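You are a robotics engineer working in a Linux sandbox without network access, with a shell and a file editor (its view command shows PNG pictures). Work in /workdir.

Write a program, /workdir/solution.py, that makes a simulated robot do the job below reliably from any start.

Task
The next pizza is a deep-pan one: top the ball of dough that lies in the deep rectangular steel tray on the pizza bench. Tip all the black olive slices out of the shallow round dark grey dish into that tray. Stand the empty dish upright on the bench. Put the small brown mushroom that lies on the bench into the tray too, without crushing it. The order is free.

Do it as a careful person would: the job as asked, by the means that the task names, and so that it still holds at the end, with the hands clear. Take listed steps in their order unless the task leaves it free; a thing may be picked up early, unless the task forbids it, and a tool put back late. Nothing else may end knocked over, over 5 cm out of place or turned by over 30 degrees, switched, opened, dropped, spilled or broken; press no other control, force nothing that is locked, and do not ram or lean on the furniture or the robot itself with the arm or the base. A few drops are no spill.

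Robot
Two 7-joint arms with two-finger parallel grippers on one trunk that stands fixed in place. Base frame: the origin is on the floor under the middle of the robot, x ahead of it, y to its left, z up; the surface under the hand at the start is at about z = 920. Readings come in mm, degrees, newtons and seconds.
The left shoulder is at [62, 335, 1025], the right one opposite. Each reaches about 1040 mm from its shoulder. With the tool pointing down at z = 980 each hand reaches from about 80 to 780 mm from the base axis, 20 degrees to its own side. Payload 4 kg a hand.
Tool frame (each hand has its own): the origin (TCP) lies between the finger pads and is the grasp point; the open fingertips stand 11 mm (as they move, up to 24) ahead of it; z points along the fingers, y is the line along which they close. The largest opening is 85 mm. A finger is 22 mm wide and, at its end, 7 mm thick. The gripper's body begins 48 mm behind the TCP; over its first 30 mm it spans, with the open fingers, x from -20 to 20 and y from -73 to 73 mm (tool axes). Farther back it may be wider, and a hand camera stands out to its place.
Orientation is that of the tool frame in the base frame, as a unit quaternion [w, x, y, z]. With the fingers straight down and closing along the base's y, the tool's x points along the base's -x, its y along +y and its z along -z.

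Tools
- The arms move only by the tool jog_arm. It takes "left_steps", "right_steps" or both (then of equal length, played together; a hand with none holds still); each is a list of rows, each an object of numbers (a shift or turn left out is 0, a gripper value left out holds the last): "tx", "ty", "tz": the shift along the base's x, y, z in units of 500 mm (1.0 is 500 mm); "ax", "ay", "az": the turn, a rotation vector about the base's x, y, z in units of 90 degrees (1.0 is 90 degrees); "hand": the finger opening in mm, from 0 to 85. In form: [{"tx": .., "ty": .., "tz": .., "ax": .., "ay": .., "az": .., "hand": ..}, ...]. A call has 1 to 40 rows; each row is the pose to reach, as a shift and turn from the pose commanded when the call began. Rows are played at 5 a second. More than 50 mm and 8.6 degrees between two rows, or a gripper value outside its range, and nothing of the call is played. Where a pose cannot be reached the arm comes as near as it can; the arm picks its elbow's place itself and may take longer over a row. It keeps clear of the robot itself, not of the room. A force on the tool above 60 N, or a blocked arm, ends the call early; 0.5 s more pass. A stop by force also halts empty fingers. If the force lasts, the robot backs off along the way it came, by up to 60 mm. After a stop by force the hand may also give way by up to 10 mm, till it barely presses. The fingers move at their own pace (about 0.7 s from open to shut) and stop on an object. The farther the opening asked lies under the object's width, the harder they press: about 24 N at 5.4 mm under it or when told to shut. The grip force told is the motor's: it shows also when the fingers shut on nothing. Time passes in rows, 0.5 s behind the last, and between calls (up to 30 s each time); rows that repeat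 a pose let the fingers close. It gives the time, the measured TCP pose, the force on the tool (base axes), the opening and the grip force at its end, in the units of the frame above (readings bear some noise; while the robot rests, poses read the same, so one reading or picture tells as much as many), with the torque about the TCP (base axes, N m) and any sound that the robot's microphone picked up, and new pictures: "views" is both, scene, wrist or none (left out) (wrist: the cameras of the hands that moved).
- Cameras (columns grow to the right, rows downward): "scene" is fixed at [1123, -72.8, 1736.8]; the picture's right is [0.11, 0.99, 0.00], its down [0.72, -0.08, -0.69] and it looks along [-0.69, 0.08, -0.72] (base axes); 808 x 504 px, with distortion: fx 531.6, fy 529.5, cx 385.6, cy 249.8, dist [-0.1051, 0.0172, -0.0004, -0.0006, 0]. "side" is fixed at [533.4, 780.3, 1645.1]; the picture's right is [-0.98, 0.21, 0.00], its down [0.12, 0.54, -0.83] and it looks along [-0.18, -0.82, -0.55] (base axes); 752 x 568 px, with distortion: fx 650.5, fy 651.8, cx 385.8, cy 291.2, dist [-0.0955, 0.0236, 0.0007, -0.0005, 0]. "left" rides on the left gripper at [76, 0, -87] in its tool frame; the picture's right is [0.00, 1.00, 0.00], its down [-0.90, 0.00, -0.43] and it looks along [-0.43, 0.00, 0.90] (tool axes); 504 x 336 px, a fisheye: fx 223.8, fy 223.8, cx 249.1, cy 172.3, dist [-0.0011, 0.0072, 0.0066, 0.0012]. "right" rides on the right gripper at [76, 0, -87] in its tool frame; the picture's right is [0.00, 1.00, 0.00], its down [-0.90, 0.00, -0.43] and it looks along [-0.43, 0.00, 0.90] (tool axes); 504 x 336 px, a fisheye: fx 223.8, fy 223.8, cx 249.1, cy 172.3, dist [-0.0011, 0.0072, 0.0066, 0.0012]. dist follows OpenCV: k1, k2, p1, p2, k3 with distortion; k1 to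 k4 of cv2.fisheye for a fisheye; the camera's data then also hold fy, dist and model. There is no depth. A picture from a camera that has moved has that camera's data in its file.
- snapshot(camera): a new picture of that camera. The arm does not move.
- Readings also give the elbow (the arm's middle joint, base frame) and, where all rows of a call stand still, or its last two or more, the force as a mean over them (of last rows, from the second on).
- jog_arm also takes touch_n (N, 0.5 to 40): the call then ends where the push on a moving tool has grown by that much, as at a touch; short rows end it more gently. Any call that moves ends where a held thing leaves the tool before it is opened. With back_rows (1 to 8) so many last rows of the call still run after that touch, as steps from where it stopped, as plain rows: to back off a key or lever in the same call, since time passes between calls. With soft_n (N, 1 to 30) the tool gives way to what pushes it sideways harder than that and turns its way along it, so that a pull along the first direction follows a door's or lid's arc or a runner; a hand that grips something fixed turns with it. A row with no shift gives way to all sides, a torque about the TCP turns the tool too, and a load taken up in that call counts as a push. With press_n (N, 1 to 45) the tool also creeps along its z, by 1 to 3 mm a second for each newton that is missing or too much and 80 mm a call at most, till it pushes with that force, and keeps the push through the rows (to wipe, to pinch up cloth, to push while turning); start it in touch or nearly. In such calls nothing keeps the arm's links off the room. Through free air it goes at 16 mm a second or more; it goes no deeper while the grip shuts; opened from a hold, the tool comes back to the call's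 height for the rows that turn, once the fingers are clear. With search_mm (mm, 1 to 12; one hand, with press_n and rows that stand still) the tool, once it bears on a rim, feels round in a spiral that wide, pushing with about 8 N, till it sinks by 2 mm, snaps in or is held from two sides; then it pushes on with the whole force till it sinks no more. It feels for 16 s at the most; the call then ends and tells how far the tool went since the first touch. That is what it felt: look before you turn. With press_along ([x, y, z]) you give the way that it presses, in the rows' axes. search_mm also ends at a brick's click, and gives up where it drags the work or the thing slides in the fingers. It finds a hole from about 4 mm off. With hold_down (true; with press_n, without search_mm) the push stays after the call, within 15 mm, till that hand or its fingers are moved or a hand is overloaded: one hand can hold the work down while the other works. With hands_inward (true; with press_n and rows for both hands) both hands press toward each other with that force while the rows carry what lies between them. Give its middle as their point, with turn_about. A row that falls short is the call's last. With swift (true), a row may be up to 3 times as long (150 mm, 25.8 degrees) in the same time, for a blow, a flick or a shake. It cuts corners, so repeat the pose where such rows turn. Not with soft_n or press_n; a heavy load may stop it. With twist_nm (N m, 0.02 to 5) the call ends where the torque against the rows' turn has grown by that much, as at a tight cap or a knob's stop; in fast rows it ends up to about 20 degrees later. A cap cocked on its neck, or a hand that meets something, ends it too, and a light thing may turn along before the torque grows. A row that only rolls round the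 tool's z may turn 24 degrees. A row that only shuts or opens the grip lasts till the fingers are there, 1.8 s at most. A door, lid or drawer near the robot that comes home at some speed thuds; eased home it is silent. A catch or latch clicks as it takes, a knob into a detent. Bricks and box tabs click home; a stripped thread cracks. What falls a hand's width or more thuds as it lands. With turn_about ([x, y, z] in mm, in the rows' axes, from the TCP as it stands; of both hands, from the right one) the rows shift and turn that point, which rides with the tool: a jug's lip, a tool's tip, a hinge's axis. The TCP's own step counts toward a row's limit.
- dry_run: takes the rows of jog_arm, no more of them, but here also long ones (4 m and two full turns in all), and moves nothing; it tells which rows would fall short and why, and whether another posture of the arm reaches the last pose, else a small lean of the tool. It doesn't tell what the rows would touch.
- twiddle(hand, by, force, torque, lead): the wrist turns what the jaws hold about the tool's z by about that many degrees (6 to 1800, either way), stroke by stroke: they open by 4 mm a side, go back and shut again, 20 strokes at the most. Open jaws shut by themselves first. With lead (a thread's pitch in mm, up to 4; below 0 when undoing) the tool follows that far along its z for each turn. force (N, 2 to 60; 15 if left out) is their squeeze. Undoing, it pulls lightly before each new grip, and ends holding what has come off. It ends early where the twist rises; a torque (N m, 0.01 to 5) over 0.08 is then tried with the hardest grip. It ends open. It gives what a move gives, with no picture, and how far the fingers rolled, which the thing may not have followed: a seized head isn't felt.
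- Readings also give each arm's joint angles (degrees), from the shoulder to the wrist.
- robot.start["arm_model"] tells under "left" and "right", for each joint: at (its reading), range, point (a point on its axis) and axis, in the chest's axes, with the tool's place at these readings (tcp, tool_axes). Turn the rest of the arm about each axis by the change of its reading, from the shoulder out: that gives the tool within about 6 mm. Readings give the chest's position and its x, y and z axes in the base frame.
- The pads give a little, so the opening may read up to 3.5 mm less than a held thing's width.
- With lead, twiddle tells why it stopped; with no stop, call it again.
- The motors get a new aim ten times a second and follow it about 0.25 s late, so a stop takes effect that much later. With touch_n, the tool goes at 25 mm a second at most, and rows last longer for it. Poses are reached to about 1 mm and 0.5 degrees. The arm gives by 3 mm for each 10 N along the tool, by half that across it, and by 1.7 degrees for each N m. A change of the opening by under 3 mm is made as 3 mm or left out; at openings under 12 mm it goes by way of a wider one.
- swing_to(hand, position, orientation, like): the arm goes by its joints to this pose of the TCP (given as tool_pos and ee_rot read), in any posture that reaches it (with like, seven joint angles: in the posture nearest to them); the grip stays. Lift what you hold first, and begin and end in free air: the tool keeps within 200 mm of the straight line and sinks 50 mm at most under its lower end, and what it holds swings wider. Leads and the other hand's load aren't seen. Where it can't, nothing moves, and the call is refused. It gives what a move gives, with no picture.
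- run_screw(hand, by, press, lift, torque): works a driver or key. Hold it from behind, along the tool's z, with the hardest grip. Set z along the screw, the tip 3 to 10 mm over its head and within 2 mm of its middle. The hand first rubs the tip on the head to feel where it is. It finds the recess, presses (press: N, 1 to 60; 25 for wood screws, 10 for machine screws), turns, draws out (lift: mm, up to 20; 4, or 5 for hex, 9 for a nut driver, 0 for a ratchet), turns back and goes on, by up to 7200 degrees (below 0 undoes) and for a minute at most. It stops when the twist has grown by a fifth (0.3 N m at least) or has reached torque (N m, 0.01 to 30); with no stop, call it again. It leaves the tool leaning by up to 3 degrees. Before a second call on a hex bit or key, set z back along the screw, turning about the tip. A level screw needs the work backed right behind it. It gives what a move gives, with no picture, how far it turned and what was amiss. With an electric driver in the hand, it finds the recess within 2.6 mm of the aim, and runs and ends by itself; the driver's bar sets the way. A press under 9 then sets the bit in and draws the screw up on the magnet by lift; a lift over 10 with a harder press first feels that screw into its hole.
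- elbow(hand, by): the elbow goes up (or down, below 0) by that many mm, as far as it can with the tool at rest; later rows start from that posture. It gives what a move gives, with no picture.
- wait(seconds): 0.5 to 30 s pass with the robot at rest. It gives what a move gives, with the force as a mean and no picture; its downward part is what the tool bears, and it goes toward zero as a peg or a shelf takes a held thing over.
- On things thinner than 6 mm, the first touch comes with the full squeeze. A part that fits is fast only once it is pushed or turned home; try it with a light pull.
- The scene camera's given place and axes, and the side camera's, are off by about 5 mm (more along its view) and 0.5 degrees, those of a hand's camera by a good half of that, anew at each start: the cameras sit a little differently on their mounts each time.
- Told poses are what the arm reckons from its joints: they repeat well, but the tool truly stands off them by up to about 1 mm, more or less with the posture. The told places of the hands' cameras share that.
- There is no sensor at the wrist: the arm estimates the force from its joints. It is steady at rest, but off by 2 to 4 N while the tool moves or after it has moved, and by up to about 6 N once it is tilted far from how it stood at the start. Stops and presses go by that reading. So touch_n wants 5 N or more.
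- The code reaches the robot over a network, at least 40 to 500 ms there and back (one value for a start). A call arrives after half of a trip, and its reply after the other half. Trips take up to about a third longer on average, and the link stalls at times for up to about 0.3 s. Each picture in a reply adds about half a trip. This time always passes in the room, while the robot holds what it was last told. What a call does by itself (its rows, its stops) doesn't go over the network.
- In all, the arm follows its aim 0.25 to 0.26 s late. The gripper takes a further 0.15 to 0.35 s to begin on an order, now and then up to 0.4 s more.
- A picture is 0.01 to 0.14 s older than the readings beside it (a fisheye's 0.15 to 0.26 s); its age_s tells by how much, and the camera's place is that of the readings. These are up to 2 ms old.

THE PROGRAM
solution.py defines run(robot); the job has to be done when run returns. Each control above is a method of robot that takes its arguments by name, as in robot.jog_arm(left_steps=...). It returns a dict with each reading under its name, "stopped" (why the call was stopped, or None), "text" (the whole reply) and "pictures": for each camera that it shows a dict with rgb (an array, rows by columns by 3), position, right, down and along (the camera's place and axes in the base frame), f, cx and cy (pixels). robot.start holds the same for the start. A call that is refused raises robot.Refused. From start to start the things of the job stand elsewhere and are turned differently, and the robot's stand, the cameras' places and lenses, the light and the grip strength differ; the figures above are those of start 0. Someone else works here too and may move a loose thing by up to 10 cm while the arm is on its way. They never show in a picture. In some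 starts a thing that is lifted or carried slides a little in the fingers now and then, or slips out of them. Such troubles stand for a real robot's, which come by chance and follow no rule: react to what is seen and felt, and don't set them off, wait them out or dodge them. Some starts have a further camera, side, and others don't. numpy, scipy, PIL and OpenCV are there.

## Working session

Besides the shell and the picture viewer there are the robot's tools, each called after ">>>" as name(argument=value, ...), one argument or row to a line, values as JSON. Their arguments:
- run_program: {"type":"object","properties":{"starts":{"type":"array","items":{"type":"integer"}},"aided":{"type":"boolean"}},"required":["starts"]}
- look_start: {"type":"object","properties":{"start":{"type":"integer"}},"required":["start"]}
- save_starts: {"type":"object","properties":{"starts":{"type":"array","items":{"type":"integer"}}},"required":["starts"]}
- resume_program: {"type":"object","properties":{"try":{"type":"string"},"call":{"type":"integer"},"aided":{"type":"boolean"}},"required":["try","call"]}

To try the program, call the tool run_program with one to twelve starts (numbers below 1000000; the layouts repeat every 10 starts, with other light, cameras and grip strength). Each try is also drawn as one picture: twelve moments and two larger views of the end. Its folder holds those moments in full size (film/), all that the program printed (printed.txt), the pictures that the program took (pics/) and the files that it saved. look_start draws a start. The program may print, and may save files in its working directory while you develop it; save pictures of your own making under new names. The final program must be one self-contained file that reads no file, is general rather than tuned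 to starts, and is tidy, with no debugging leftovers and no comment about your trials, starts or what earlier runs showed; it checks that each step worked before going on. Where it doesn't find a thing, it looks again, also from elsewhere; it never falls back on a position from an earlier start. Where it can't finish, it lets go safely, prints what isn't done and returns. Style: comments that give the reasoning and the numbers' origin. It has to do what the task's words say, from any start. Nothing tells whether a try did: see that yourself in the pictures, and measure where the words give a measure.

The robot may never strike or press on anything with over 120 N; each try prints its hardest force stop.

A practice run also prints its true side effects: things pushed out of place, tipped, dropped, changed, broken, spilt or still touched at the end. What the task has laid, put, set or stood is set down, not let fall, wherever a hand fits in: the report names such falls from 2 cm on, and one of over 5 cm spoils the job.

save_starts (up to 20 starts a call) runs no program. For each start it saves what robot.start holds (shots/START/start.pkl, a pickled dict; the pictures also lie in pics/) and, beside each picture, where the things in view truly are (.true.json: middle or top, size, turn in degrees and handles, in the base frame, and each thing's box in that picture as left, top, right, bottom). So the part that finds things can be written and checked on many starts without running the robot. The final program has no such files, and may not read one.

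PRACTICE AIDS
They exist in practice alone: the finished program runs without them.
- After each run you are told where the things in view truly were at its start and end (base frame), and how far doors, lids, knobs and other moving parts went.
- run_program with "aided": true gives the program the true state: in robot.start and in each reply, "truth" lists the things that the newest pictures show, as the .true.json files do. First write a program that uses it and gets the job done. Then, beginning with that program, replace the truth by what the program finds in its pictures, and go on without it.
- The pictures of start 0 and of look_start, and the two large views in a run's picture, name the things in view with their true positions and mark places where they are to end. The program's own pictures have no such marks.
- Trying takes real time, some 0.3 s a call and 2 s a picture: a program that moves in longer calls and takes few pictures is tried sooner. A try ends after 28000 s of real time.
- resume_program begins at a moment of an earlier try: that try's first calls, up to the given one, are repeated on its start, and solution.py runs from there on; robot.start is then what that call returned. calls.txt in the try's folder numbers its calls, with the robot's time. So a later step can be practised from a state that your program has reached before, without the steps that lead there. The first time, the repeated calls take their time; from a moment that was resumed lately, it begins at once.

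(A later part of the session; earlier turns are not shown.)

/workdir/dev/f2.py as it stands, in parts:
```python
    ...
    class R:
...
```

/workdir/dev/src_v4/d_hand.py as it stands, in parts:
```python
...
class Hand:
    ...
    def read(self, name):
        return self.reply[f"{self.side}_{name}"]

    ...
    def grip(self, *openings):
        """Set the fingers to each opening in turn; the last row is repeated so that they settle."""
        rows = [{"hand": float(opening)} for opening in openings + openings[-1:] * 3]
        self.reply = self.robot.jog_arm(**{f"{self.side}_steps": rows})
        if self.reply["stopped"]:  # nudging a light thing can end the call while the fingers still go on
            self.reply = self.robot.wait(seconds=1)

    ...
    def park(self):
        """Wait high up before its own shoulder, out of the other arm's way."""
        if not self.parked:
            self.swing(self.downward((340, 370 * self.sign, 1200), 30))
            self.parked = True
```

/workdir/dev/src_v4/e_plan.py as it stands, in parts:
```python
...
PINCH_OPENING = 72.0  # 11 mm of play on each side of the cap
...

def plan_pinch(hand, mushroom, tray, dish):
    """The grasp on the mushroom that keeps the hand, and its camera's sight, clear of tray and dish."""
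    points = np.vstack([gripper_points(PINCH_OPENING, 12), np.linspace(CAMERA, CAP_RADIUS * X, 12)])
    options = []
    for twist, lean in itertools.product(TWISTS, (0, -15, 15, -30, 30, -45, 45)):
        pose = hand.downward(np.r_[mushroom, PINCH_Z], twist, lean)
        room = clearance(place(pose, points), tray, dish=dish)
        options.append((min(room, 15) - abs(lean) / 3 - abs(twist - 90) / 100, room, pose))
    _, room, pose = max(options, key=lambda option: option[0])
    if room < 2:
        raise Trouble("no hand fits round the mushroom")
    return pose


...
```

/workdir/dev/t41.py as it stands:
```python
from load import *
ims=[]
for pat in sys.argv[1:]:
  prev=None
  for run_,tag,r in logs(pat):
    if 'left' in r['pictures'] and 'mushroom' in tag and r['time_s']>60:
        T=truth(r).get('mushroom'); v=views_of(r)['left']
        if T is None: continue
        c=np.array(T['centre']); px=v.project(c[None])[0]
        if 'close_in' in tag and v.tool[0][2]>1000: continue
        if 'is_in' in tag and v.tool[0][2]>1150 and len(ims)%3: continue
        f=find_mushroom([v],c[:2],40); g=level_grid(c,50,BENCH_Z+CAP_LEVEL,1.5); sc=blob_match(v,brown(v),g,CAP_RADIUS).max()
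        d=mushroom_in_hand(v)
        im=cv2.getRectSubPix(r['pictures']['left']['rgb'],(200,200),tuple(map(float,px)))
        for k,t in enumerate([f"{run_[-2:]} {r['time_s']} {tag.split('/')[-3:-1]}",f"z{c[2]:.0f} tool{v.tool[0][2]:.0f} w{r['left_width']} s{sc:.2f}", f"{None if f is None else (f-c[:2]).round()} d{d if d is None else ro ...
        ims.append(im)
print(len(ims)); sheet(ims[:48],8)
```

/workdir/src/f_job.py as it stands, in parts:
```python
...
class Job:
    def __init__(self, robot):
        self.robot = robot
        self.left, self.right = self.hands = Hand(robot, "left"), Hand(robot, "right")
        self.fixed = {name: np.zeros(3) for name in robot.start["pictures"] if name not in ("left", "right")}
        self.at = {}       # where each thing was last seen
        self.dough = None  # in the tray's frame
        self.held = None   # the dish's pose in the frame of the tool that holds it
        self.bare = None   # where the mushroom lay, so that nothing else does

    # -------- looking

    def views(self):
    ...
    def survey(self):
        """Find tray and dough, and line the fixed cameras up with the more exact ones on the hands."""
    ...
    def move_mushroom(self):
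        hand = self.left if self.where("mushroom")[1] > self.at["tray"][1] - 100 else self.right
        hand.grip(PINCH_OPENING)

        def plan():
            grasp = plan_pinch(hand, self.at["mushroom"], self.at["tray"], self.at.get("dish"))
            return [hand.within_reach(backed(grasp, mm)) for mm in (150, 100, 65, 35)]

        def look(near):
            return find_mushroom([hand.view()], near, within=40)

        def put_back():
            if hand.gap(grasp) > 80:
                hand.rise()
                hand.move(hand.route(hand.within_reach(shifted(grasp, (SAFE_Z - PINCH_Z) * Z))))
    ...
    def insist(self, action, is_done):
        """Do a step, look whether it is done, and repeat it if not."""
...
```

>>> run_program(
  starts=[24,25,20,21,22,23,26,29],
  aided=true,
)

```text
start 24: the program ran to its end; ended at 127 s after 110 calls; force stops 0; side effects: none; picture: runs/045_start24/film.png
truly, at the start (base frame, mm): stoneware dish middle [395.0, -13.0, 943.0], turned -2.0 degrees; dough tray middle [660.0, 20.0, 970.0], turned 90.0 degrees; pizza bench top [677.0, -310.0, 920.0], turned 90.0 degrees; mushroom middle [587.0, 264.0, 942.0], turned 2.0 degrees
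truly, at the end (base frame, mm): stoneware dish middle [395.0, -13.0, 943.0], turned -2.0 degrees; dough tray middle [660.0, 20.0, 970.0], turned 90.0 degrees; pizza bench top [677.0, -310.0, 920.0], turned 90.0 degrees; mushroom middle [609.0, 82.0, 946.0], turned -79.0 degrees; sauce ladle middle [365.0, 510.0, 950.0], turned 98.0 degrees; serving spoon middle [455.0, 500.0, 931.0], turned 93.0 degrees; kitchen scale tare button middle [549.0, 470.0, 939.0], slid to -0.0 (shut 0.0, open 2.0); baking paper middle [565.0, -353.0, 924.0], its own corners [[732.0, -515.0, 971.0], [733.0, -197.0, 970.0], [388.0, -178.0, 920.0], [388.0, -526.0, 921.0]], 100% lying open; pizza middle [568.0, -348.0, 923.0]; pepper strip middle [591.0, -465.0, 929.0]; kitchen scale middle [635.0, 525.0, 929.0], turned -90.0 degrees
truly, parts that move: kitchen scale tare button slides from 0 (shut) to 2 (open) mm: -0 at the start, -0 to -0 on the way, -0 at the end; top bench unit drawer slides from 0 (shut) to 475 (open) mm: 0 at the start, 0 to 0 on the way, 0 at the end
FAKE {'m': 2, 'd': 1, 'tray': 3} [19. 38.  0.]
   SLIP m 44.5 [584.2, 266.9, 1090.1]
Broke off: it slipped out of the fingers

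start 25: the program crashed; ended at 397 s after 232 calls; force stops 0; side effects: mushroom was dropped, not set down; mushroom was let fall 9 cm into its place; picture: runs/045_start25/film.png
truly, at the start (base frame, mm): stoneware dish middle [400.0, -63.0, 943.0], turned 90.0 degrees; dough tray middle [660.0, 20.0, 970.0], turned 90.0 degrees; pizza bench top [677.0, -310.0, 920.0], turned 90.0 degrees; mushroom middle [481.0, 229.0, 942.0], turned 111.0 degrees
truly, at the end (base frame, mm): stoneware dish middle [400.0, -63.0, 943.0], turned 90.0 degrees; dough tray middle [660.0, 20.0, 970.0], turned 90.0 degrees; pizza bench top [677.0, -310.0, 920.0], turned 90.0 degrees; mushroom middle [498.0, 250.0, 940.0], turned 97.0 degrees; kitchen scale tare button middle [549.0, 470.0, 939.0], slid to -0.0 (shut 0.0, open 2.0); dough ball middle [690.0, 20.0, 944.0]; baking paper middle [565.0, -353.0, 924.0], its own corners [[732.0, -515.0, 971.0], [733.0, -197.0, 970.0], [388.0, -178.0, 920.0], [388.0, -526.0, 921.0]], 100% lying open; pizza middle [568.0, -348.0, 923.0]; serving spoon middle [455.0, 500.0, 931.0], turned 93.0 degrees; kitchen scale middle [635.0, 525.0, 929.0], turned -90.0 degrees; sauce ladle middle [365.0, 510.0, 950.0], turned 98.0 degrees; pepper strip middle [591.0, -465.0, 929.0]
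truly, parts that move: kitchen scale tare button slides from 0 (shut) to 2 (open) mm: -0 at the start, -0 to -0 on the way, -0 at the end
FAKE {'m': 2, 'd': 1, 'tray': 2} [  2. -66.   0.]
   SLIP m 83.8 [480.8, 227.9, 1041.2]
Broke off: it slipped out of the fingers
Broke off: the mushroom slides in the fingers
Broke off: the mushroom slides in the fingers
Broke off: the mushroom slides in the fingers
Traceback (most recent call last):
  File "solution.py", line 1085, in run
    try: _run(spy)
         ~~~~^^^^^
  File "solution.py", line 1130, in _run
    job = Job(R()); job.survey(); job.insist(job.move_mushroom, job.mushroom_is_in_tray); job.left.park()
                                  ~~~~~~~~~~^^^^^^^^^^^^^^^^^^^^^^^^^^^^^^^^^^^^^^^^^^^^
  File "solution.py", line 1040, in insist
    raise Trouble("four attempts failed")
<run_path>.Trouble: four attempts failed

start 20: the program ran to its end; ended at 160 s after 112 calls; force stops 0; side effects: none; picture: runs/045_start20/film.png
truly, at the start (base frame, mm): stoneware dish middle [376.0, -92.0, 943.0], turned 98.0 degrees; dough tray middle [660.0, -30.0, 970.0], turned 90.0 degrees; pizza bench top [677.0, -360.0, 920.0], turned 90.0 degrees; mushroom middle [316.0, 215.0, 942.0], turned -165.0 degrees
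truly, at the end (base frame, mm): stoneware dish middle [376.0, -92.0, 943.0], turned 98.0 degrees; dough tray middle [660.0, -30.0, 970.0], turned 90.0 degrees; pizza bench top [677.0, -360.0, 920.0], turned 90.0 degrees; mushroom middle [606.0, 32.0, 946.0], turned -68.0 degrees; sauce ladle middle [365.0, 460.0, 950.0], turned 98.0 degrees; serving spoon middle [455.0, 450.0, 931.0], turned 93.0 degrees; kitchen scale tare button middle [549.0, 420.0, 939.0], slid to -0.0 (shut 0.0, open 2.0); baking paper middle [565.0, -403.0, 924.0], its own corners [[732.0, -565.0, 971.0], [733.0, -247.0, 970.0], [388.0, -228.0, 920.0], [388.0, -576.0, 921.0]], 100% lying open; pizza middle [568.0, -398.0, 923.0]; pepper strip middle [591.0, -515.0, 929.0]; kitchen scale middle [635.0, 475.0, 929.0], turned -90.0 degrees
truly, parts that move: kitchen scale tare button slides from 0 (shut) to 2 (open) mm: -0 at the start, -0 to -0 on the way, -0 at the end; top bench unit drawer slides from 0 (shut) to 475 (open) mm: 0 at the start, 0 to 0 on the way, 0 at the end
FAKE {'m': 2, 'd': 0, 'tray': 3} [ 27. -57.   0.]
   SLIP m 59.1 [316.9, 209.1, 1064.9]
Broke off: it slipped out of the fingers

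start 21: the program ran to its end; ended at 147 s after 123 calls; force stops 0; side effects: none; picture: runs/045_start21/film.png
truly, at the start (base frame, mm): stoneware dish middle [350.0, -113.0, 943.0], turned 90.0 degrees; dough tray middle [610.0, -30.0, 970.0], turned 90.0 degrees; pizza bench top [627.0, -360.0, 920.0], turned 90.0 degrees; mushroom middle [337.0, 120.0, 942.0], turned 158.0 degrees
truly, at the end (base frame, mm): stoneware dish middle [350.0, -113.0, 943.0], turned 90.0 degrees; dough tray middle [610.0, -30.0, 970.0], turned 90.0 degrees; pizza bench top [627.0, -360.0, 920.0], turned 90.0 degrees; mushroom middle [573.0, 28.0, 945.0], turned -179.0 degrees; sauce ladle middle [315.0, 460.0, 950.0], turned 98.0 degrees; serving spoon middle [405.0, 450.0, 931.0], turned 93.0 degrees; kitchen scale tare button middle [499.0, 420.0, 939.0], slid to -0.0 (shut 0.0, open 2.0); pizza middle [518.0, -398.0, 923.0]; baking paper middle [515.0, -403.0, 924.0], its own corners [[682.0, -565.0, 971.0], [683.0, -247.0, 970.0], [338.0, -228.0, 920.0], [338.0, -576.0, 921.0]], 100% lying open; dough ball middle [640.0, -30.0, 944.0]; kitchen scale middle [585.0, 475.0, 929.0], turned -90.0 degrees; pepper strip middle [541.0, -515.0, 929.0]
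truly, parts that move: kitchen scale tare button slides from 0 (shut) to 2 (open) mm: -0 at the start, -0 to -0 on the way, -0 at the end; top bench unit drawer slides from 0 (shut) to 475 (open) mm: 0 at the start, 0 to 0 on the way, 0 at the end
FAKE {'m': 2, 'd': 0, 'tray': 3} [26. 43.  0.]
   SLIP m 56.0 [338.1, 118.9, 1041.5]
Broke off: it slipped out of the fingers
   outlook 140.7 mushroom_is_in_tray/search/outlooks/swing
   outlook 143.8 mushroom_is_in_tray/search/outlooks/park/swing
   outlook 146.1 mushroom_is_in_tray/search/outlooks/swing

start 22: the program ran to its end; ended at 178 s after 124 calls; force stops 0; side effects: none; picture: runs/045_start22/film.png
truly, at the start (base frame, mm): stoneware dish middle [450.0, -63.0, 943.0], turned 90.0 degrees; dough tray middle [710.0, 20.0, 970.0], turned 90.0 degrees; pizza bench top [727.0, -310.0, 920.0], turned 90.0 degrees; mushroom middle [639.0, 264.0, 942.0], turned -174.0 degrees; baking paper middle [615.0, -353.0, 924.0], its own corners [[782.0, -515.0, 971.0], [783.0, -197.0, 970.0], [438.0, -178.0, 920.0], [438.0, -526.0, 921.0]], 100% lying open; pizza middle [618.0, -348.0, 923.0]; pepper strip middle [641.0, -465.0, 929.0]; top bench unit drawer middle [578.0, -290.0, 744.0], slid to 0.0 (shut 0.0, open 475.0)
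truly, at the end (base frame, mm): stoneware dish middle [450.0, -63.0, 943.0], turned 90.0 degrees; dough tray middle [710.0, 20.0, 970.0], turned 90.0 degrees; pizza bench top [727.0, -310.0, 920.0], turned 90.0 degrees; mushroom middle [667.0, 76.0, 943.0], turned -97.0 degrees; sauce ladle middle [415.0, 510.0, 950.0], turned 98.0 degrees; serving spoon middle [505.0, 500.0, 931.0], turned 93.0 degrees; kitchen scale tare button middle [599.0, 470.0, 939.0], slid to -0.0 (shut 0.0, open 2.0); baking paper middle [615.0, -353.0, 924.0], its own corners [[782.0, -515.0, 971.0], [783.0, -197.0, 970.0], [438.0, -178.0, 920.0], [438.0, -526.0, 921.0]], 100% lying open; pizza middle [618.0, -348.0, 923.0]; pepper strip middle [641.0, -465.0, 929.0]
truly, parts that move: top bench unit drawer slides from 0 (shut) to 475 (open) mm: 0 at the start, 0 to 0 on the way, 0 at the end; kitchen scale tare button slides from 0 (shut) to 2 (open) mm: -0 at the start, -0 to -0 on the way, -0 at the end
FAKE {'m': 2, 'd': 0, 'tray': 2} [ 10. -18.   0.]
   SLIP m 68.1 [634.6, 260.0, 1089.6]
Broke off: it slipped out of the fingers

start 23: the program ran to its end; ended at 209 s after 124 calls; force stops 0; side effects: none; picture: runs/045_start23/film.png
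truly, at the start (base frame, mm): stoneware dish middle [400.0, -63.0, 943.0], turned 90.0 degrees; dough tray middle [660.0, 20.0, 970.0], turned 90.0 degrees; pizza bench top [677.0, -310.0, 920.0], turned 90.0 degrees; mushroom middle [479.0, 99.0, 942.0], turned -42.0 degrees
truly, at the end (base frame, mm): stoneware dish middle [400.0, -63.0, 943.0], turned 90.0 degrees; dough tray middle [660.0, 20.0, 970.0], turned 90.0 degrees; pizza bench top [677.0, -310.0, 920.0], turned 90.0 degrees; mushroom middle [634.0, 70.0, 944.0], turned 143.0 degrees; sauce ladle middle [365.0, 510.0, 950.0], turned 98.0 degrees; serving spoon middle [455.0, 500.0, 931.0], turned 93.0 degrees; kitchen scale tare button middle [549.0, 470.0, 939.0], slid to -0.0 (shut 0.0, open 2.0); baking paper middle [565.0, -353.0, 924.0], its own corners [[732.0, -515.0, 971.0], [733.0, -196.0, 970.0], [388.0, -178.0, 920.0], [388.0, -526.0, 921.0]], 100% lying open; pizza middle [568.0, -348.0, 923.0]; pepper strip middle [591.0, -464.0, 929.0]; kitchen scale middle [635.0, 525.0, 929.0], turned -90.0 degrees
truly, parts that move: kitchen scale tare button slides from 0 (shut) to 2 (open) mm: -0 at the start, -0 to -0 on the way, -0 at the end; top bench unit drawer slides from 0 (shut) to 475 (open) mm: 0 at the start, 0 to 0 on the way, 0 at the end
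FAKE {'m': 2, 'd': 0, 'tray': 3} [ 2. 62.  0.]
   SLIP m 58.6 [462.8, 91.9, 1090.1]
Broke off: it slipped out of the fingers

start 26: the program ran to its end; ended at 126 s after 110 calls; force stops 0; side effects: none; picture: runs/045_start26/film.png
truly, at the start (base frame, mm): stoneware dish middle [350.0, -63.0, 943.0], turned 90.0 degrees; dough tray middle [610.0, 20.0, 970.0], turned 90.0 degrees; pizza bench top [627.0, -310.0, 920.0], turned 90.0 degrees; mushroom middle [420.0, 89.0, 942.0], turned -61.0 degrees; pizza middle [518.0, -348.0, 923.0]; baking paper middle [515.0, -353.0, 924.0], its own corners [[682.0, -515.0, 971.0], [683.0, -197.0, 970.0], [338.0, -178.0, 920.0], [338.0, -526.0, 921.0]], 100% lying open; dough ball middle [640.0, 20.0, 944.0]
truly, at the end (base frame, mm): stoneware dish middle [350.0, -63.0, 943.0], turned 90.0 degrees; dough tray middle [610.0, 20.0, 970.0], turned 90.0 degrees; pizza bench top [627.0, -310.0, 920.0], turned 90.0 degrees; mushroom middle [575.0, 74.0, 944.0], turned 17.0 degrees; sauce ladle middle [315.0, 510.0, 950.0], turned 98.0 degrees; kitchen scale tare button middle [499.0, 470.0, 939.0], slid to -0.0 (shut 0.0, open 2.0); baking paper middle [515.0, -353.0, 924.0], its own corners [[682.0, -515.0, 971.0], [683.0, -197.0, 970.0], [338.0, -178.0, 920.0], [338.0, -526.0, 921.0]], 100% lying open; pizza middle [518.0, -348.0, 923.0]; serving spoon middle [405.0, 500.0, 931.0], turned 93.0 degrees; pepper strip middle [541.0, -465.0, 929.0]; kitchen scale middle [585.0, 525.0, 929.0], turned -90.0 degrees
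truly, parts that move: kitchen scale tare button slides from 0 (shut) to 2 (open) mm: -0 at the start, -0 to -0 on the way, -0 at the end; top bench unit drawer slides from 0 (shut) to 475 (open) mm: 0 at the start, 0 to 0 on the way, 0 at the end
FAKE {'m': 2, 'd': 0, 'tray': 2} [ 2. 29.  0.]
   SLIP m 47.1 [420.0, 87.9, 1065.9]
Broke off: it slipped out of the fingers

start 29: the program ran to its end; ended at 209 s after 138 calls; force stops 0; side effects: none; picture: runs/045_start29/film.png
truly, at the start (base frame, mm): stoneware dish middle [450.0, -13.0, 943.0], turned 90.0 degrees; dough tray middle [710.0, 70.0, 970.0], turned 90.0 degrees; pizza bench top [727.0, -260.0, 920.0], turned 90.0 degrees; mushroom middle [667.0, 273.0, 942.0], turned -83.0 degrees
truly, at the end (base frame, mm): stoneware dish middle [450.0, -13.0, 943.0], turned 90.0 degrees; dough tray middle [710.0, 70.0, 970.0], turned 90.0 degrees; pizza bench top [727.0, -260.0, 920.0], turned 90.0 degrees; mushroom middle [675.0, 150.0, 943.0], turned 127.0 degrees; sauce ladle middle [415.0, 560.0, 950.0], turned 98.0 degrees; serving spoon middle [505.0, 550.0, 931.0], turned 93.0 degrees; baking paper middle [615.0, -303.0, 924.0], its own corners [[782.0, -465.0, 971.0], [783.0, -147.0, 970.0], [438.0, -128.0, 920.0], [438.0, -476.0, 921.0]], 100% lying open; kitchen scale tare button middle [599.0, 520.0, 939.0], slid to -0.0 (shut 0.0, open 2.0); pizza middle [618.0, -298.0, 923.0]; pepper strip middle [641.0, -415.0, 929.0]
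truly, parts that move: kitchen scale tare button slides from 0 (shut) to 2 (open) mm: -0 at the start, -0 to -0 on the way, -0 at the end
FAKE {'m': 2, 'd': 1, 'tray': 3} [ 10. -36.   0.]
   SLIP m 65.3 [669.3, 277.2, 1090.0]
Broke off: it slipped out of the fingers
```

```bash
cd /workdir/dev; python3 t41.py 045_start25 045_start21
```

```text
37
```

View /workdir/v/a.png

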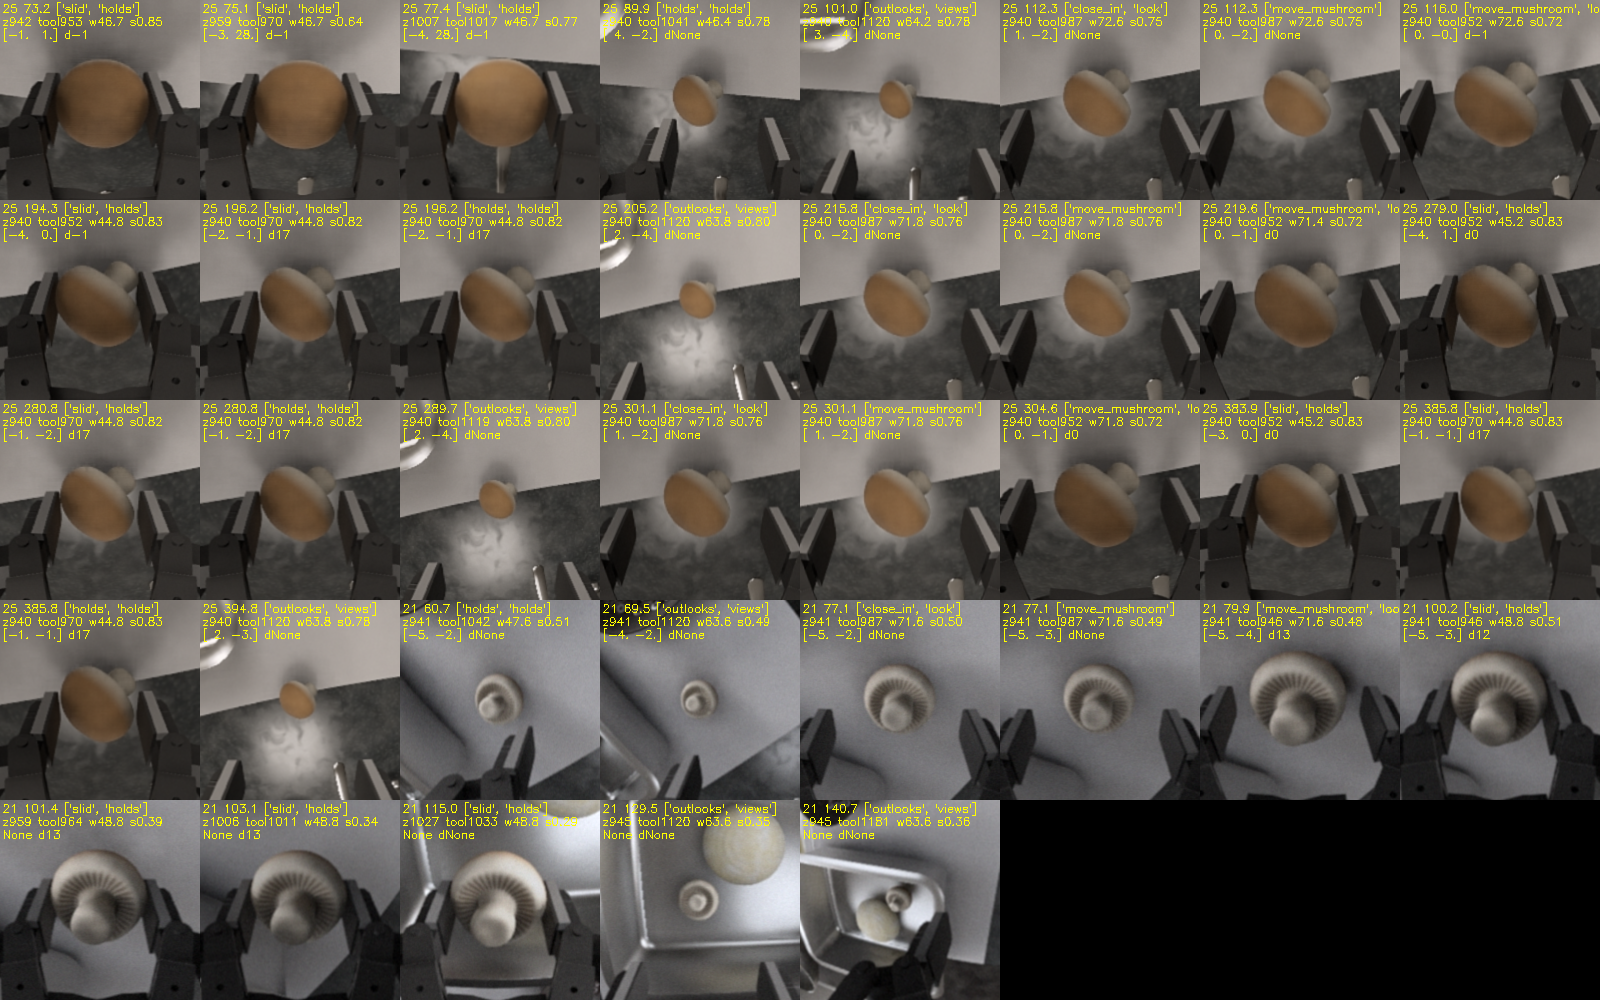

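```bash
cd /workdir; python3 - <<'E'
p='src/e_plan.py'; s=open(p).read()
s=s.replace('''def plan_pinch(hand, mushroom, tray, dish):
    """The grasp on the mushroom that keeps the hand, and its camera's sight, clear of tray and dish."""''','''def plan_pinch(hand, mushroom, tray, dish, liked_twist):
    """The grasp on the mushroom that keeps the hand, and its camera's sight, clear of tray and dish."""''')
s=s.replace("abs(twist - 90) / 100, room, pose))","abs(twist - liked_twist) / 100, room, pose))")
open(p,'w').write(s)
p='src/f_job.py'; s=open(p).read()
s=s.replace('''        self.bare = None   # where the mushroom lay, so that nothing else does
''','''        self.bare = None   # where the mushroom lay, so that nothing else does
        # A mushroom on its side holds only some ways round, so each attempt comes from another.
        self.twists = itertools.cycle((90, 140, 50, 180))
''')
s=s.replace('''        hand.grip(PINCH_OPENING)

        def plan():
            grasp = plan_pinch(hand, self.at["mushroom"], self.at["tray"], self.at.get("dish"))''','''        hand.grip(PINCH_OPENING)
        twist = next(self.twists)

        def plan():
            grasp = plan_pinch(hand, self.at["mushroom"], self.at["tray"], self.at.get("dish"), twist)''')
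open(p,'w').write(s)
p='dev/f2.py'; s=open(p).read()
s=s.replace("    job = Job(R()); job.survey(); job.insist(job.move_mushroom, job.mushroom_is_in_tray); job.left.park()","    job = Job(R()); job.survey()\n    try: job.insist(job.move_mushroom, job.mushroom_is_in_tray)\n    except Trouble as t: print('FAILED', t)\n    job.left.park()")
open(p,'w').write(s)
E
dev/build.sh hook "" f2.py
```

```text
1137 solution.py
```

>>> run_program(
  starts=[25,10,11,12,13,14,15,16,17,18,19],
  aided=true,
)

```text
start 25: the program ran to its end; ended at 268 s after 179 calls; force stops 0; side effects: none; picture: runs/046_start25/film.png
truly, at the start (base frame, mm): stoneware dish middle [400.0, -63.0, 943.0], turned 90.0 degrees; dough tray middle [660.0, 20.0, 970.0], turned 90.0 degrees; pizza bench top [677.0, -310.0, 920.0], turned 90.0 degrees; mushroom middle [481.0, 229.0, 942.0], turned 111.0 degrees
truly, at the end (base frame, mm): stoneware dish middle [400.0, -63.0, 943.0], turned 90.0 degrees; dough tray middle [660.0, 20.0, 970.0], turned 90.0 degrees; pizza bench top [677.0, -310.0, 920.0], turned 90.0 degrees; mushroom middle [613.0, 81.0, 945.0], turned -111.0 degrees; sauce ladle middle [365.0, 510.0, 950.0], turned 98.0 degrees; serving spoon middle [455.0, 500.0, 931.0], turned 93.0 degrees; kitchen scale tare button middle [549.0, 470.0, 939.0], slid to -0.0 (shut 0.0, open 2.0); baking paper middle [565.0, -353.0, 924.0], its own corners [[732.0, -515.0, 971.0], [733.0, -197.0, 970.0], [388.0, -178.0, 920.0], [388.0, -526.0, 921.0]], 100% lying open; pizza middle [568.0, -348.0, 923.0]; pepper strip middle [591.0, -465.0, 929.0]; kitchen scale middle [635.0, 525.0, 929.0], turned -90.0 degrees
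truly, parts that move: kitchen scale tare button slides from 0 (shut) to 2 (open) mm: -0 at the start, -0 to -0 on the way, -0 at the end; top bench unit drawer slides from 0 (shut) to 475 (open) mm: 0 at the start, 0 to 0 on the way, 0 at the end
FAKE {'m': 2, 'd': 1, 'tray': 2} [  2. -66.   0.]
   SLIP m 92.8 [480.8, 227.2, 1041.0]
Broke off: it slipped out of the fingers
Broke off: the mushroom was moved at the last moment
   outlook 230.5 mushroom_is_in_tray/search/outlooks/swing
   outlook 234.4 mushroom_is_in_tray/search/outlooks/park/swing
   outlook 236.9 mushroom_is_in_tray/search/outlooks/swing
   outlook 241.5 mushroom_is_in_tray/search/outlooks/park/swing
   outlook 244.3 mushroom_is_in_tray/search/outlooks/swing
   outlook 249.3 mushroom_is_in_tray/search/outlooks/park/swing
   outlook 252.3 mushroom_is_in_tray/search/outlooks/swing
   outlook 257.4 mushroom_is_in_tray/search/outlooks/park/swing
   outlook 258.7 mushroom_is_in_tray/search/outlooks/swing
   outlook 262.5 mushroom_is_in_tray/search/outlooks/park/swing
   outlook 263.8 mushroom_is_in_tray/search/outlooks/swing
   outlook 267.5 mushroom_is_in_tray/search/outlooks/park/swing
FAILED the mushroom can't be found

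start 10: the program ran to its end; ended at 85 s after 83 calls; force stops 0; side effects: mushroom on the floor; mushroom was dropped, not set down; mushroom was let fall 90 cm into its place; picture: runs/046_start10/film.png
truly, at the start (base frame, mm): stoneware dish middle [376.0, -92.0, 943.0], turned 98.0 degrees; dough tray middle [660.0, -30.0, 970.0], turned 90.0 degrees; pizza bench top [677.0, -360.0, 920.0], turned 90.0 degrees; mushroom middle [316.0, 215.0, 942.0], turned -165.0 degrees
truly, at the end (base frame, mm): stoneware dish middle [376.0, -92.0, 943.0], turned 98.0 degrees; dough tray middle [660.0, -30.0, 970.0], turned 90.0 degrees; pizza bench top [677.0, -360.0, 920.0], turned 90.0 degrees; mushroom middle [132.0, 276.0, 21.0], turned -41.0 degrees; sauce ladle middle [365.0, 460.0, 950.0], turned 98.0 degrees; serving spoon middle [455.0, 450.0, 931.0], turned 93.0 degrees; kitchen scale tare button middle [549.0, 420.0, 939.0], slid to -0.0 (shut 0.0, open 2.0); baking paper middle [565.0, -403.0, 924.0], its own corners [[732.0, -565.0, 971.0], [733.0, -246.0, 970.0], [388.0, -228.0, 920.0], [388.0, -576.0, 921.0]], 100% lying open; pizza middle [568.0, -398.0, 923.0]; pepper strip middle [591.0, -514.0, 929.0]; kitchen scale middle [635.0, 475.0, 929.0], turned -90.0 degrees
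truly, parts that move: kitchen scale tare button slides from 0 (shut) to 2 (open) mm: -0 at the start, -0 to -0 on the way, -0 at the end
FAKE {'m': 2, 'd': 1, 'tray': 2} [ 34. -24.   0.]
   SLIP m 44.7 [317.1, 212.5, 1089.3]
Broke off: it slipped out of the fingers
   outlook 61.2 mushroom_is_in_tray/search/outlooks/swing
   outlook 63.4 mushroom_is_in_tray/search/outlooks/park/swing
   outlook 65.6 mushroom_is_in_tray/search/outlooks/swing
   outlook 67.7 mushroom_is_in_tray/search/outlooks/park/swing
   outlook 70.1 mushroom_is_in_tray/search/outlooks/swing
   outlook 73.2 mushroom_is_in_tray/search/outlooks/park/swing
   outlook 76.3 mushroom_is_in_tray/search/outlooks/swing
   outlook 79.4 mushroom_is_in_tray/search/outlooks/park/swing
   outlook 80.4 mushroom_is_in_tray/search/outlooks/swing
   outlook 82.0 mushroom_is_in_tray/search/outlooks/park/swing
   outlook 83.1 mushroom_is_in_tray/search/outlooks/swing
   outlook 84.9 mushroom_is_in_tray/search/outlooks/park/swing
FAILED the mushroom can't be found

start 11: the program ran to its end; ended at 175 s after 158 calls; force stops 0; side effects: none; picture: runs/046_start11/film.png
truly, at the start (base frame, mm): stoneware dish middle [350.0, -113.0, 943.0], turned 90.0 degrees; dough tray middle [610.0, -30.0, 970.0], turned 90.0 degrees; pizza bench top [627.0, -360.0, 920.0], turned 90.0 degrees; mushroom middle [337.0, 120.0, 942.0], turned 158.0 degrees
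truly, at the end (base frame, mm): stoneware dish middle [350.0, -113.0, 943.0], turned 90.0 degrees; dough tray middle [610.0, -30.0, 970.0], turned 90.0 degrees; pizza bench top [627.0, -360.0, 920.0], turned 90.0 degrees; mushroom middle [585.0, 37.0, 945.0], turned 55.0 degrees; sauce ladle middle [315.0, 460.0, 950.0], turned 98.0 degrees; serving spoon middle [405.0, 450.0, 931.0], turned 93.0 degrees; kitchen scale tare button middle [499.0, 420.0, 939.0], slid to -0.0 (shut 0.0, open 2.0); baking paper middle [515.0, -403.0, 924.0], its own corners [[682.0, -565.0, 971.0], [683.0, -246.0, 970.0], [338.0, -228.0, 920.0], [338.0, -576.0, 921.0]], 100% lying open; pizza middle [518.0, -398.0, 923.0]; pepper strip middle [541.0, -515.0, 929.0]; kitchen scale middle [585.0, 475.0, 929.0], turned -90.0 degrees
truly, parts that move: kitchen scale tare button slides from 0 (shut) to 2 (open) mm: -0 at the start, -0 to -0 on the way, -0 at the end; top bench unit drawer slides from 0 (shut) to 475 (open) mm: 0 at the start, 0 to 0 on the way, 0 at the end
FAKE {'m': 2, 'd': 0, 'tray': 1} [24. 31.  0.]
   SLIP m 58.4 [337.8, 119.4, 1089.6]
Broke off: it slipped out of the fingers
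   outlook 150.9 mushroom_is_in_tray/search/outlooks/swing
   outlook 153.3 mushroom_is_in_tray/search/outlooks/park/swing
   outlook 154.7 mushroom_is_in_tray/search/outlooks/swing
   outlook 157.0 mushroom_is_in_tray/search/outlooks/park/swing
   outlook 159.5 mushroom_is_in_tray/search/outlooks/swing
   outlook 162.7 mushroom_is_in_tray/search/outlooks/park/swing
   outlook 165.2 mushroom_is_in_tray/search/outlooks/swing
   outlook 168.4 mushroom_is_in_tray/search/outlooks/park/swing
   outlook 170.2 mushroom_is_in_tray/search/outlooks/swing
   outlook 172.1 mushroom_is_in_tray/search/outlooks/park/swing
   outlook 173.1 mushroom_is_in_tray/search/outlooks/swing
   outlook 174.8 mushroom_is_in_tray/search/outlooks/park/swing
FAILED the mushroom can't be found

start 12: the program ran to its end; ended at 175 s after 123 calls; force stops 0; side effects: none; picture: runs/046_start12/film.png
truly, at the start (base frame, mm): stoneware dish middle [450.0, -63.0, 943.0], turned 90.0 degrees; dough tray middle [710.0, 20.0, 970.0], turned 90.0 degrees; pizza bench top [727.0, -310.0, 920.0], turned 90.0 degrees; mushroom middle [639.0, 264.0, 942.0], turned -174.0 degrees
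truly, at the end (base frame, mm): stoneware dish middle [450.0, -63.0, 943.0], turned 90.0 degrees; dough tray middle [710.0, 20.0, 970.0], turned 90.0 degrees; pizza bench top [727.0, -310.0, 920.0], turned 90.0 degrees; mushroom middle [655.0, 81.0, 944.0], turned -147.0 degrees; sauce ladle middle [415.0, 510.0, 950.0], turned 98.0 degrees; serving spoon middle [505.0, 500.0, 931.0], turned 93.0 degrees; kitchen scale tare button middle [599.0, 470.0, 939.0], slid to -0.0 (shut 0.0, open 2.0); baking paper middle [615.0, -353.0, 924.0], its own corners [[782.0, -515.0, 971.0], [783.0, -197.0, 970.0], [438.0, -178.0, 920.0], [438.0, -526.0, 921.0]], 100% lying open; pizza middle [618.0, -348.0, 923.0]; pepper strip middle [641.0, -465.0, 929.0]
truly, parts that move: kitchen scale tare button slides from 0 (shut) to 2 (open) mm: -0 at the start, -0 to -0 on the way, -0 at the end; top bench unit drawer slides from 0 (shut) to 475 (open) mm: 0 at the start, 0 to 0 on the way, 0 at the end
FAKE {'m': 2, 'd': 0, 'tray': 3} [12. 15.  0.]
   SLIP m 59.8 [640.5, 266.9, 1041.5]
Broke off: it slipped out of the fingers

start 13: the program ran to its end; ended at 131 s after 113 calls; force stops 0; side effects: none; picture: runs/046_start13/film.png
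truly, at the start (base frame, mm): stoneware dish middle [400.0, -63.0, 943.0], turned 90.0 degrees; dough tray middle [660.0, 20.0, 970.0], turned 90.0 degrees; pizza bench top [677.0, -310.0, 920.0], turned 90.0 degrees; mushroom middle [479.0, 99.0, 942.0], turned -42.0 degrees
truly, at the end (base frame, mm): stoneware dish middle [400.0, -63.0, 943.0], turned 90.0 degrees; dough tray middle [660.0, 20.0, 970.0], turned 90.0 degrees; pizza bench top [677.0, -310.0, 920.0], turned 90.0 degrees; mushroom middle [571.0, 74.0, 947.0], turned -75.0 degrees; sauce ladle middle [365.0, 510.0, 950.0], turned 98.0 degrees; serving spoon middle [455.0, 500.0, 931.0], turned 93.0 degrees; kitchen scale tare button middle [549.0, 470.0, 939.0], slid to -0.0 (shut 0.0, open 2.0); baking paper middle [565.0, -353.0, 924.0], its own corners [[732.0, -515.0, 971.0], [733.0, -197.0, 970.0], [388.0, -178.0, 920.0], [388.0, -526.0, 921.0]], 100% lying open; pizza middle [568.0, -348.0, 923.0]; pepper strip middle [591.0, -465.0, 929.0]; kitchen scale middle [635.0, 525.0, 929.0], turned -90.0 degrees
truly, parts that move: kitchen scale tare button slides from 0 (shut) to 2 (open) mm: -0 at the start, -0 to -0 on the way, -0 at the end; top bench unit drawer slides from 0 (shut) to 475 (open) mm: 0 at the start, 0 to 0 on the way, 0 at the end
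FAKE {'m': 2, 'd': 0, 'tray': 3} [18. 34.  0.]
   SLIP m 45.9 [464.3, 93.5, 1052.7]
Broke off: it slipped out of the fingers

start 14: the program ran to its end; ended at 156 s after 103 calls; force stops 0; side effects: none; picture: runs/046_start14/film.png
truly, at the start (base frame, mm): stoneware dish middle [395.0, -13.0, 943.0], turned -2.0 degrees; dough tray middle [660.0, 20.0, 970.0], turned 90.0 degrees; pizza bench top [677.0, -310.0, 920.0], turned 90.0 degrees; mushroom middle [587.0, 264.0, 942.0], turned 2.0 degrees; baking paper middle [565.0, -353.0, 924.0], its own corners [[732.0, -515.0, 971.0], [733.0, -197.0, 970.0], [388.0, -178.0, 920.0], [388.0, -526.0, 921.0]], 100% lying open; pizza middle [568.0, -348.0, 923.0]; pepper strip middle [591.0, -465.0, 929.0]; top bench unit drawer middle [528.0, -290.0, 744.0], slid to 0.0 (shut 0.0, open 475.0)
truly, at the end (base frame, mm): stoneware dish middle [395.0, -13.0, 943.0], turned -2.0 degrees; dough tray middle [660.0, 20.0, 970.0], turned 90.0 degrees; pizza bench top [677.0, -310.0, 920.0], turned 90.0 degrees; mushroom middle [606.0, 79.0, 946.0], turned -78.0 degrees; sauce ladle middle [365.0, 510.0, 950.0], turned 98.0 degrees; serving spoon middle [455.0, 500.0, 931.0], turned 93.0 degrees; kitchen scale tare button middle [549.0, 470.0, 939.0], slid to -0.0 (shut 0.0, open 2.0); baking paper middle [565.0, -353.0, 924.0], its own corners [[732.0, -515.0, 971.0], [733.0, -197.0, 970.0], [388.0, -178.0, 920.0], [388.0, -526.0, 921.0]], 100% lying open; pizza middle [568.0, -348.0, 923.0]; pepper strip middle [591.0, -465.0, 929.0]; kitchen scale middle [635.0, 525.0, 929.0], turned -90.0 degrees
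truly, parts that move: top bench unit drawer slides from 0 (shut) to 475 (open) mm: 0 at the start, 0 to 0 on the way, 0 at the end; kitchen scale tare button slides from 0 (shut) to 2 (open) mm: -0 at the start, -0 to -0 on the way, -0 at the end
FAKE {'m': 2, 'd': 0, 'tray': 3} [10. 14.  0.]
   SLIP m 63.5 [589.6, 268.5, 1089.8]
Broke off: it slipped out of the fingers

start 15: the program ran to its end; ended at 213 s after 135 calls; force stops 0; side effects: none; picture: runs/046_start15/film.png
truly, at the start (base frame, mm): stoneware dish middle [400.0, -63.0, 943.0], turned 90.0 degrees; dough tray middle [660.0, 20.0, 970.0], turned 90.0 degrees; pizza bench top [677.0, -310.0, 920.0], turned 90.0 degrees; mushroom middle [481.0, 229.0, 942.0], turned 111.0 degrees
truly, at the end (base frame, mm): stoneware dish middle [400.0, -63.0, 943.0], turned 90.0 degrees; dough tray middle [660.0, 20.0, 970.0], turned 90.0 degrees; pizza bench top [677.0, -310.0, 920.0], turned 90.0 degrees; mushroom middle [608.0, 77.0, 943.0], turned 176.0 degrees; sauce ladle middle [365.0, 510.0, 950.0], turned 98.0 degrees; serving spoon middle [455.0, 500.0, 931.0], turned 93.0 degrees; kitchen scale tare button middle [549.0, 470.0, 939.0], slid to -0.0 (shut 0.0, open 2.0); baking paper middle [565.0, -353.0, 924.0], its own corners [[732.0, -515.0, 971.0], [733.0, -197.0, 970.0], [388.0, -178.0, 920.0], [388.0, -526.0, 921.0]], 100% lying open; pizza middle [568.0, -348.0, 923.0]; pepper strip middle [591.0, -465.0, 929.0]; kitchen scale middle [635.0, 525.0, 929.0], turned -90.0 degrees
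truly, parts that move: kitchen scale tare button slides from 0 (shut) to 2 (open) mm: -0 at the start, -0 to -0 on the way, -0 at the end; top bench unit drawer slides from 0 (shut) to 475 (open) mm: 0 at the start, 0 to 0 on the way, 0 at the end
FAKE {'m': 2, 'd': 0, 'tray': 1} [  7. -70.   0.]
   SLIP m 72.5 [477.2, 226.8, 1065.5]
Broke off: it slipped out of the fingers

start 16: the program ran to its end; ended at 132 s after 111 calls; force stops 0; side effects: none; picture: runs/046_start16/film.png
truly, at the start (base frame, mm): stoneware dish middle [350.0, -63.0, 943.0], turned 90.0 degrees; dough tray middle [610.0, 20.0, 970.0], turned 90.0 degrees; pizza bench top [627.0, -310.0, 920.0], turned 90.0 degrees; mushroom middle [420.0, 89.0, 942.0], turned -61.0 degrees; pizza middle [518.0, -348.0, 923.0]; baking paper middle [515.0, -353.0, 924.0], its own corners [[682.0, -515.0, 971.0], [683.0, -197.0, 970.0], [338.0, -178.0, 920.0], [338.0, -526.0, 921.0]], 100% lying open
truly, at the end (base frame, mm): stoneware dish middle [350.0, -63.0, 943.0], turned 90.0 degrees; dough tray middle [610.0, 20.0, 970.0], turned 90.0 degrees; pizza bench top [627.0, -310.0, 920.0], turned 90.0 degrees; mushroom middle [558.0, 82.0, 946.0], turned 83.0 degrees; sauce ladle middle [315.0, 510.0, 950.0], turned 98.0 degrees; kitchen scale tare button middle [499.0, 470.0, 939.0], slid to -0.0 (shut 0.0, open 2.0); baking paper middle [515.0, -353.0, 924.0], its own corners [[682.0, -515.0, 971.0], [683.0, -197.0, 970.0], [338.0, -178.0, 920.0], [338.0, -526.0, 921.0]], 100% lying open; pizza middle [518.0, -348.0, 923.0]; serving spoon middle [405.0, 500.0, 931.0], turned 93.0 degrees; pepper strip middle [541.0, -465.0, 929.0]; kitchen scale middle [585.0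, 525.0, 929.0], turned -90.0 degrees
truly, parts that move: kitchen scale tare button slides from 0 (shut) to 2 (open) mm: -0 at the start, -0 to -0 on the way, -0 at the end; top bench unit drawer slides from 0 (shut) to 475 (open) mm: 0 at the start, 0 to 0 on the way, 0 at the end
FAKE {'m': 2, 'd': 0, 'tray': 3} [ 7. 19.  0.]
   SLIP m 47.5 [402.7, 80.6, 1089.8]
Broke off: it slipped out of the fingers

start 17: the program ran to its end; ended at 132 s after 91 calls; force stops 0; side effects: mushroom on the floor; picture: runs/046_start17/film.png
truly, at the start (base frame, mm): stoneware dish middle [354.0, 25.0, 943.0], turned -173.0 degrees; dough tray middle [610.0, 20.0, 970.0], turned 90.0 degrees; pizza bench top [627.0, -310.0, 920.0], turned 90.0 degrees; mushroom middle [278.0, 220.0, 942.0], turned 56.0 degrees; baking paper middle [515.0, -353.0, 924.0], its own corners [[682.0, -515.0, 971.0], [683.0, -197.0, 970.0], [338.0, -178.0, 920.0], [338.0, -526.0, 921.0]], 100% lying open; pizza middle [518.0, -348.0, 923.0]; pepper strip middle [541.0, -465.0, 929.0]; top bench unit drawer middle [478.0, -290.0, 744.0], slid to 0.0 (shut 0.0, open 475.0)
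truly, at the end (base frame, mm): stoneware dish middle [354.0, 25.0, 943.0], turned -173.0 degrees; dough tray middle [610.0, 20.0, 970.0], turned 90.0 degrees; pizza bench top [627.0, -310.0, 920.0], turned 90.0 degrees; mushroom middle [91.0, 251.0, 19.0], turned 34.0 degrees; sauce ladle middle [315.0, 510.0, 950.0], turned 98.0 degrees; kitchen scale tare button middle [499.0, 470.0, 939.0], slid to -0.0 (shut 0.0, open 2.0); baking paper middle [515.0, -353.0, 924.0], its own corners [[682.0, -515.0, 971.0], [683.0, -197.0, 970.0], [338.0, -178.0, 920.0], [338.0, -526.0, 921.0]], 100% lying open; pizza middle [518.0, -348.0, 923.0]; serving spoon middle [405.0, 500.0, 931.0], turned 93.0 degrees; pepper strip middle [541.0, -465.0, 929.0]; kitchen scale middle [585.0, 525.0, 929.0], turned -90.0 degrees
truly, parts that move: top bench unit drawer slides from 0 (shut) to 475 (open) mm: 0 at the start, 0 to 0 on the way, 0 at the end; kitchen scale tare button slides from 0 (shut) to 2 (open) mm: -0 at the start, -0 to -0 on the way, -0 at the end
FAKE {'m': 2, 'd': 0, 'tray': 3} [ 34. -17.   0.]
   SLIP m 69.4 [277.7, 221.5, 1065.8]
Broke off: it slipped out of the fingers
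   outlook 93.6 mushroom_is_in_tray/search/outlooks/swing
   outlook 98.2 mushroom_is_in_tray/search/outlooks/park/swing
   outlook 100.6 mushroom_is_in_tray/search/outlooks/swing
   outlook 105.3 mushroom_is_in_tray/search/outlooks/park/swing
   outlook 108.8 mushroom_is_in_tray/search/outlooks/swing
   outlook 113.8 mushroom_is_in_tray/search/outlooks/park/swing
   outlook 117.4 mushroom_is_in_tray/search/outlooks/swing
   outlook 122.2 mushroom_is_in_tray/search/outlooks/park/swing
   outlook 123.5 mushroom_is_in_tray/search/outlooks/swing
   outlook 126.9 mushroom_is_in_tray/search/outlooks/park/swing
   outlook 128.2 mushroom_is_in_tray/search/outlooks/swing
   outlook 131.8 mushroom_is_in_tray/search/outlooks/park/swing
FAILED the mushroom can't be found

start 18: the program ran to its end; ended at 218 s after 164 calls; force stops 0; side effects: none; picture: runs/046_start18/film.png
truly, at the start (base frame, mm): stoneware dish middle [400.0, -113.0, 943.0], turned 90.0 degrees; dough tray middle [660.0, -30.0, 970.0], turned 90.0 degrees; pizza bench top [677.0, -360.0, 920.0], turned 90.0 degrees; mushroom middle [434.0, 214.0, 942.0], turned -161.0 degrees
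truly, at the end (base frame, mm): stoneware dish middle [400.0, -113.0, 943.0], turned 90.0 degrees; dough tray middle [660.0, -30.0, 970.0], turned 90.0 degrees; pizza bench top [677.0, -360.0, 920.0], turned 90.0 degrees; mushroom middle [635.0, 47.0, 943.0], turned -101.0 degrees; sauce ladle middle [365.0, 460.0, 950.0], turned 98.0 degrees; serving spoon middle [455.0, 450.0, 931.0], turned 93.0 degrees; kitchen scale tare button middle [549.0, 420.0, 939.0], slid to -0.0 (shut 0.0, open 2.0); baking paper middle [565.0, -403.0, 924.0], its own corners [[732.0, -565.0, 971.0], [733.0, -247.0, 970.0], [388.0, -228.0, 920.0], [388.0, -576.0, 921.0]], 100% lying open; pizza middle [568.0, -398.0, 923.0]; pepper strip middle [591.0, -515.0, 929.0]; kitchen scale middle [635.0, 475.0, 929.0], turned -90.0 degrees
truly, parts that move: kitchen scale tare button slides from 0 (shut) to 2 (open) mm: -0 at the start, -0 to -0 on the way, -0 at the end
FAKE {'m': 2, 'd': 1, 'tray': 1} [14. -8.  0.]
   SLIP m 46.4 [435.7, 212.5, 1089.4]
Broke off: it slipped out of the fingers
Broke off: the mushroom slides in the fingers

start 19: the program ran to its end; ended at 209 s after 144 calls; force stops 0; side effects: none; picture: runs/046_start19/film.png
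truly, at the start (base frame, mm): stoneware dish middle [450.0, -13.0, 943.0], turned 90.0 degrees; dough tray middle [710.0, 70.0, 970.0], turned 90.0 degrees; pizza bench top [727.0, -260.0, 920.0], turned 90.0 degrees; mushroom middle [667.0, 273.0, 942.0], turned -83.0 degrees
truly, at the end (base frame, mm): stoneware dish middle [450.0, -13.0, 943.0], turned 90.0 degrees; dough tray middle [710.0, 70.0, 970.0], turned 90.0 degrees; pizza bench top [727.0, -260.0, 920.0], turned 90.0 degrees; mushroom middle [661.0, 127.0, 945.0], turned -155.0 degrees; sauce ladle middle [415.0, 560.0, 950.0], turned 98.0 degrees; serving spoon middle [505.0, 550.0, 931.0], turned 93.0 degrees; baking paper middle [615.0, -303.0, 924.0], its own corners [[782.0, -465.0, 971.0], [783.0, -147.0, 970.0], [438.0, -128.0, 920.0], [438.0, -476.0, 921.0]], 100% lying open; kitchen scale tare button middle [599.0, 520.0, 939.0], slid to -0.0 (shut 0.0, open 2.0); pizza middle [618.0, -298.0, 923.0]; pepper strip middle [641.0, -415.0, 929.0]
truly, parts that move: kitchen scale tare button slides from 0 (shut) to 2 (open) mm: -0 at the start, -0 to -0 on the way, -0 at the end; top bench unit drawer slides from 0 (shut) to 475 (open) mm: 0 at the start, 0 to 0 on the way, 0 at the end
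FAKE {'m': 2, 'd': 0, 'tray': 3} [10. -2.  0.]
   SLIP m 81.6 [672.9, 290.9, 1052.8]
Broke off: it slipped out of the fingers
   outlook 174.9 mushroom_is_in_tray/search/outlooks/swing
   outlook 178.7 mushroom_is_in_tray/search/outlooks/park/swing
   outlook 181.2 mushroom_is_in_tray/search/outlooks/swing
   outlook 184.7 mushroom_is_in_tray/search/outlooks/park/swing
   outlook 187.6 mushroom_is_in_tray/search/outlooks/swing
   outlook 192.1 mushroom_is_in_tray/search/outlooks/park/swing
   outlook 194.9 mushroom_is_in_tray/search/outlooks/swing
   outlook 200.0 mushroom_is_in_tray/search/outlooks/park/swing
   outlook 201.3 mushroom_is_in_tray/search/outlooks/swing
   outlook 204.3 mushroom_is_in_tray/search/outlooks/park/swing
   outlook 205.6 mushroom_is_in_tray/search/outlooks/swing
   outlook 208.8 mushroom_is_in_tray/search/outlooks/park/swing
FAILED the mushroom can't be found
```

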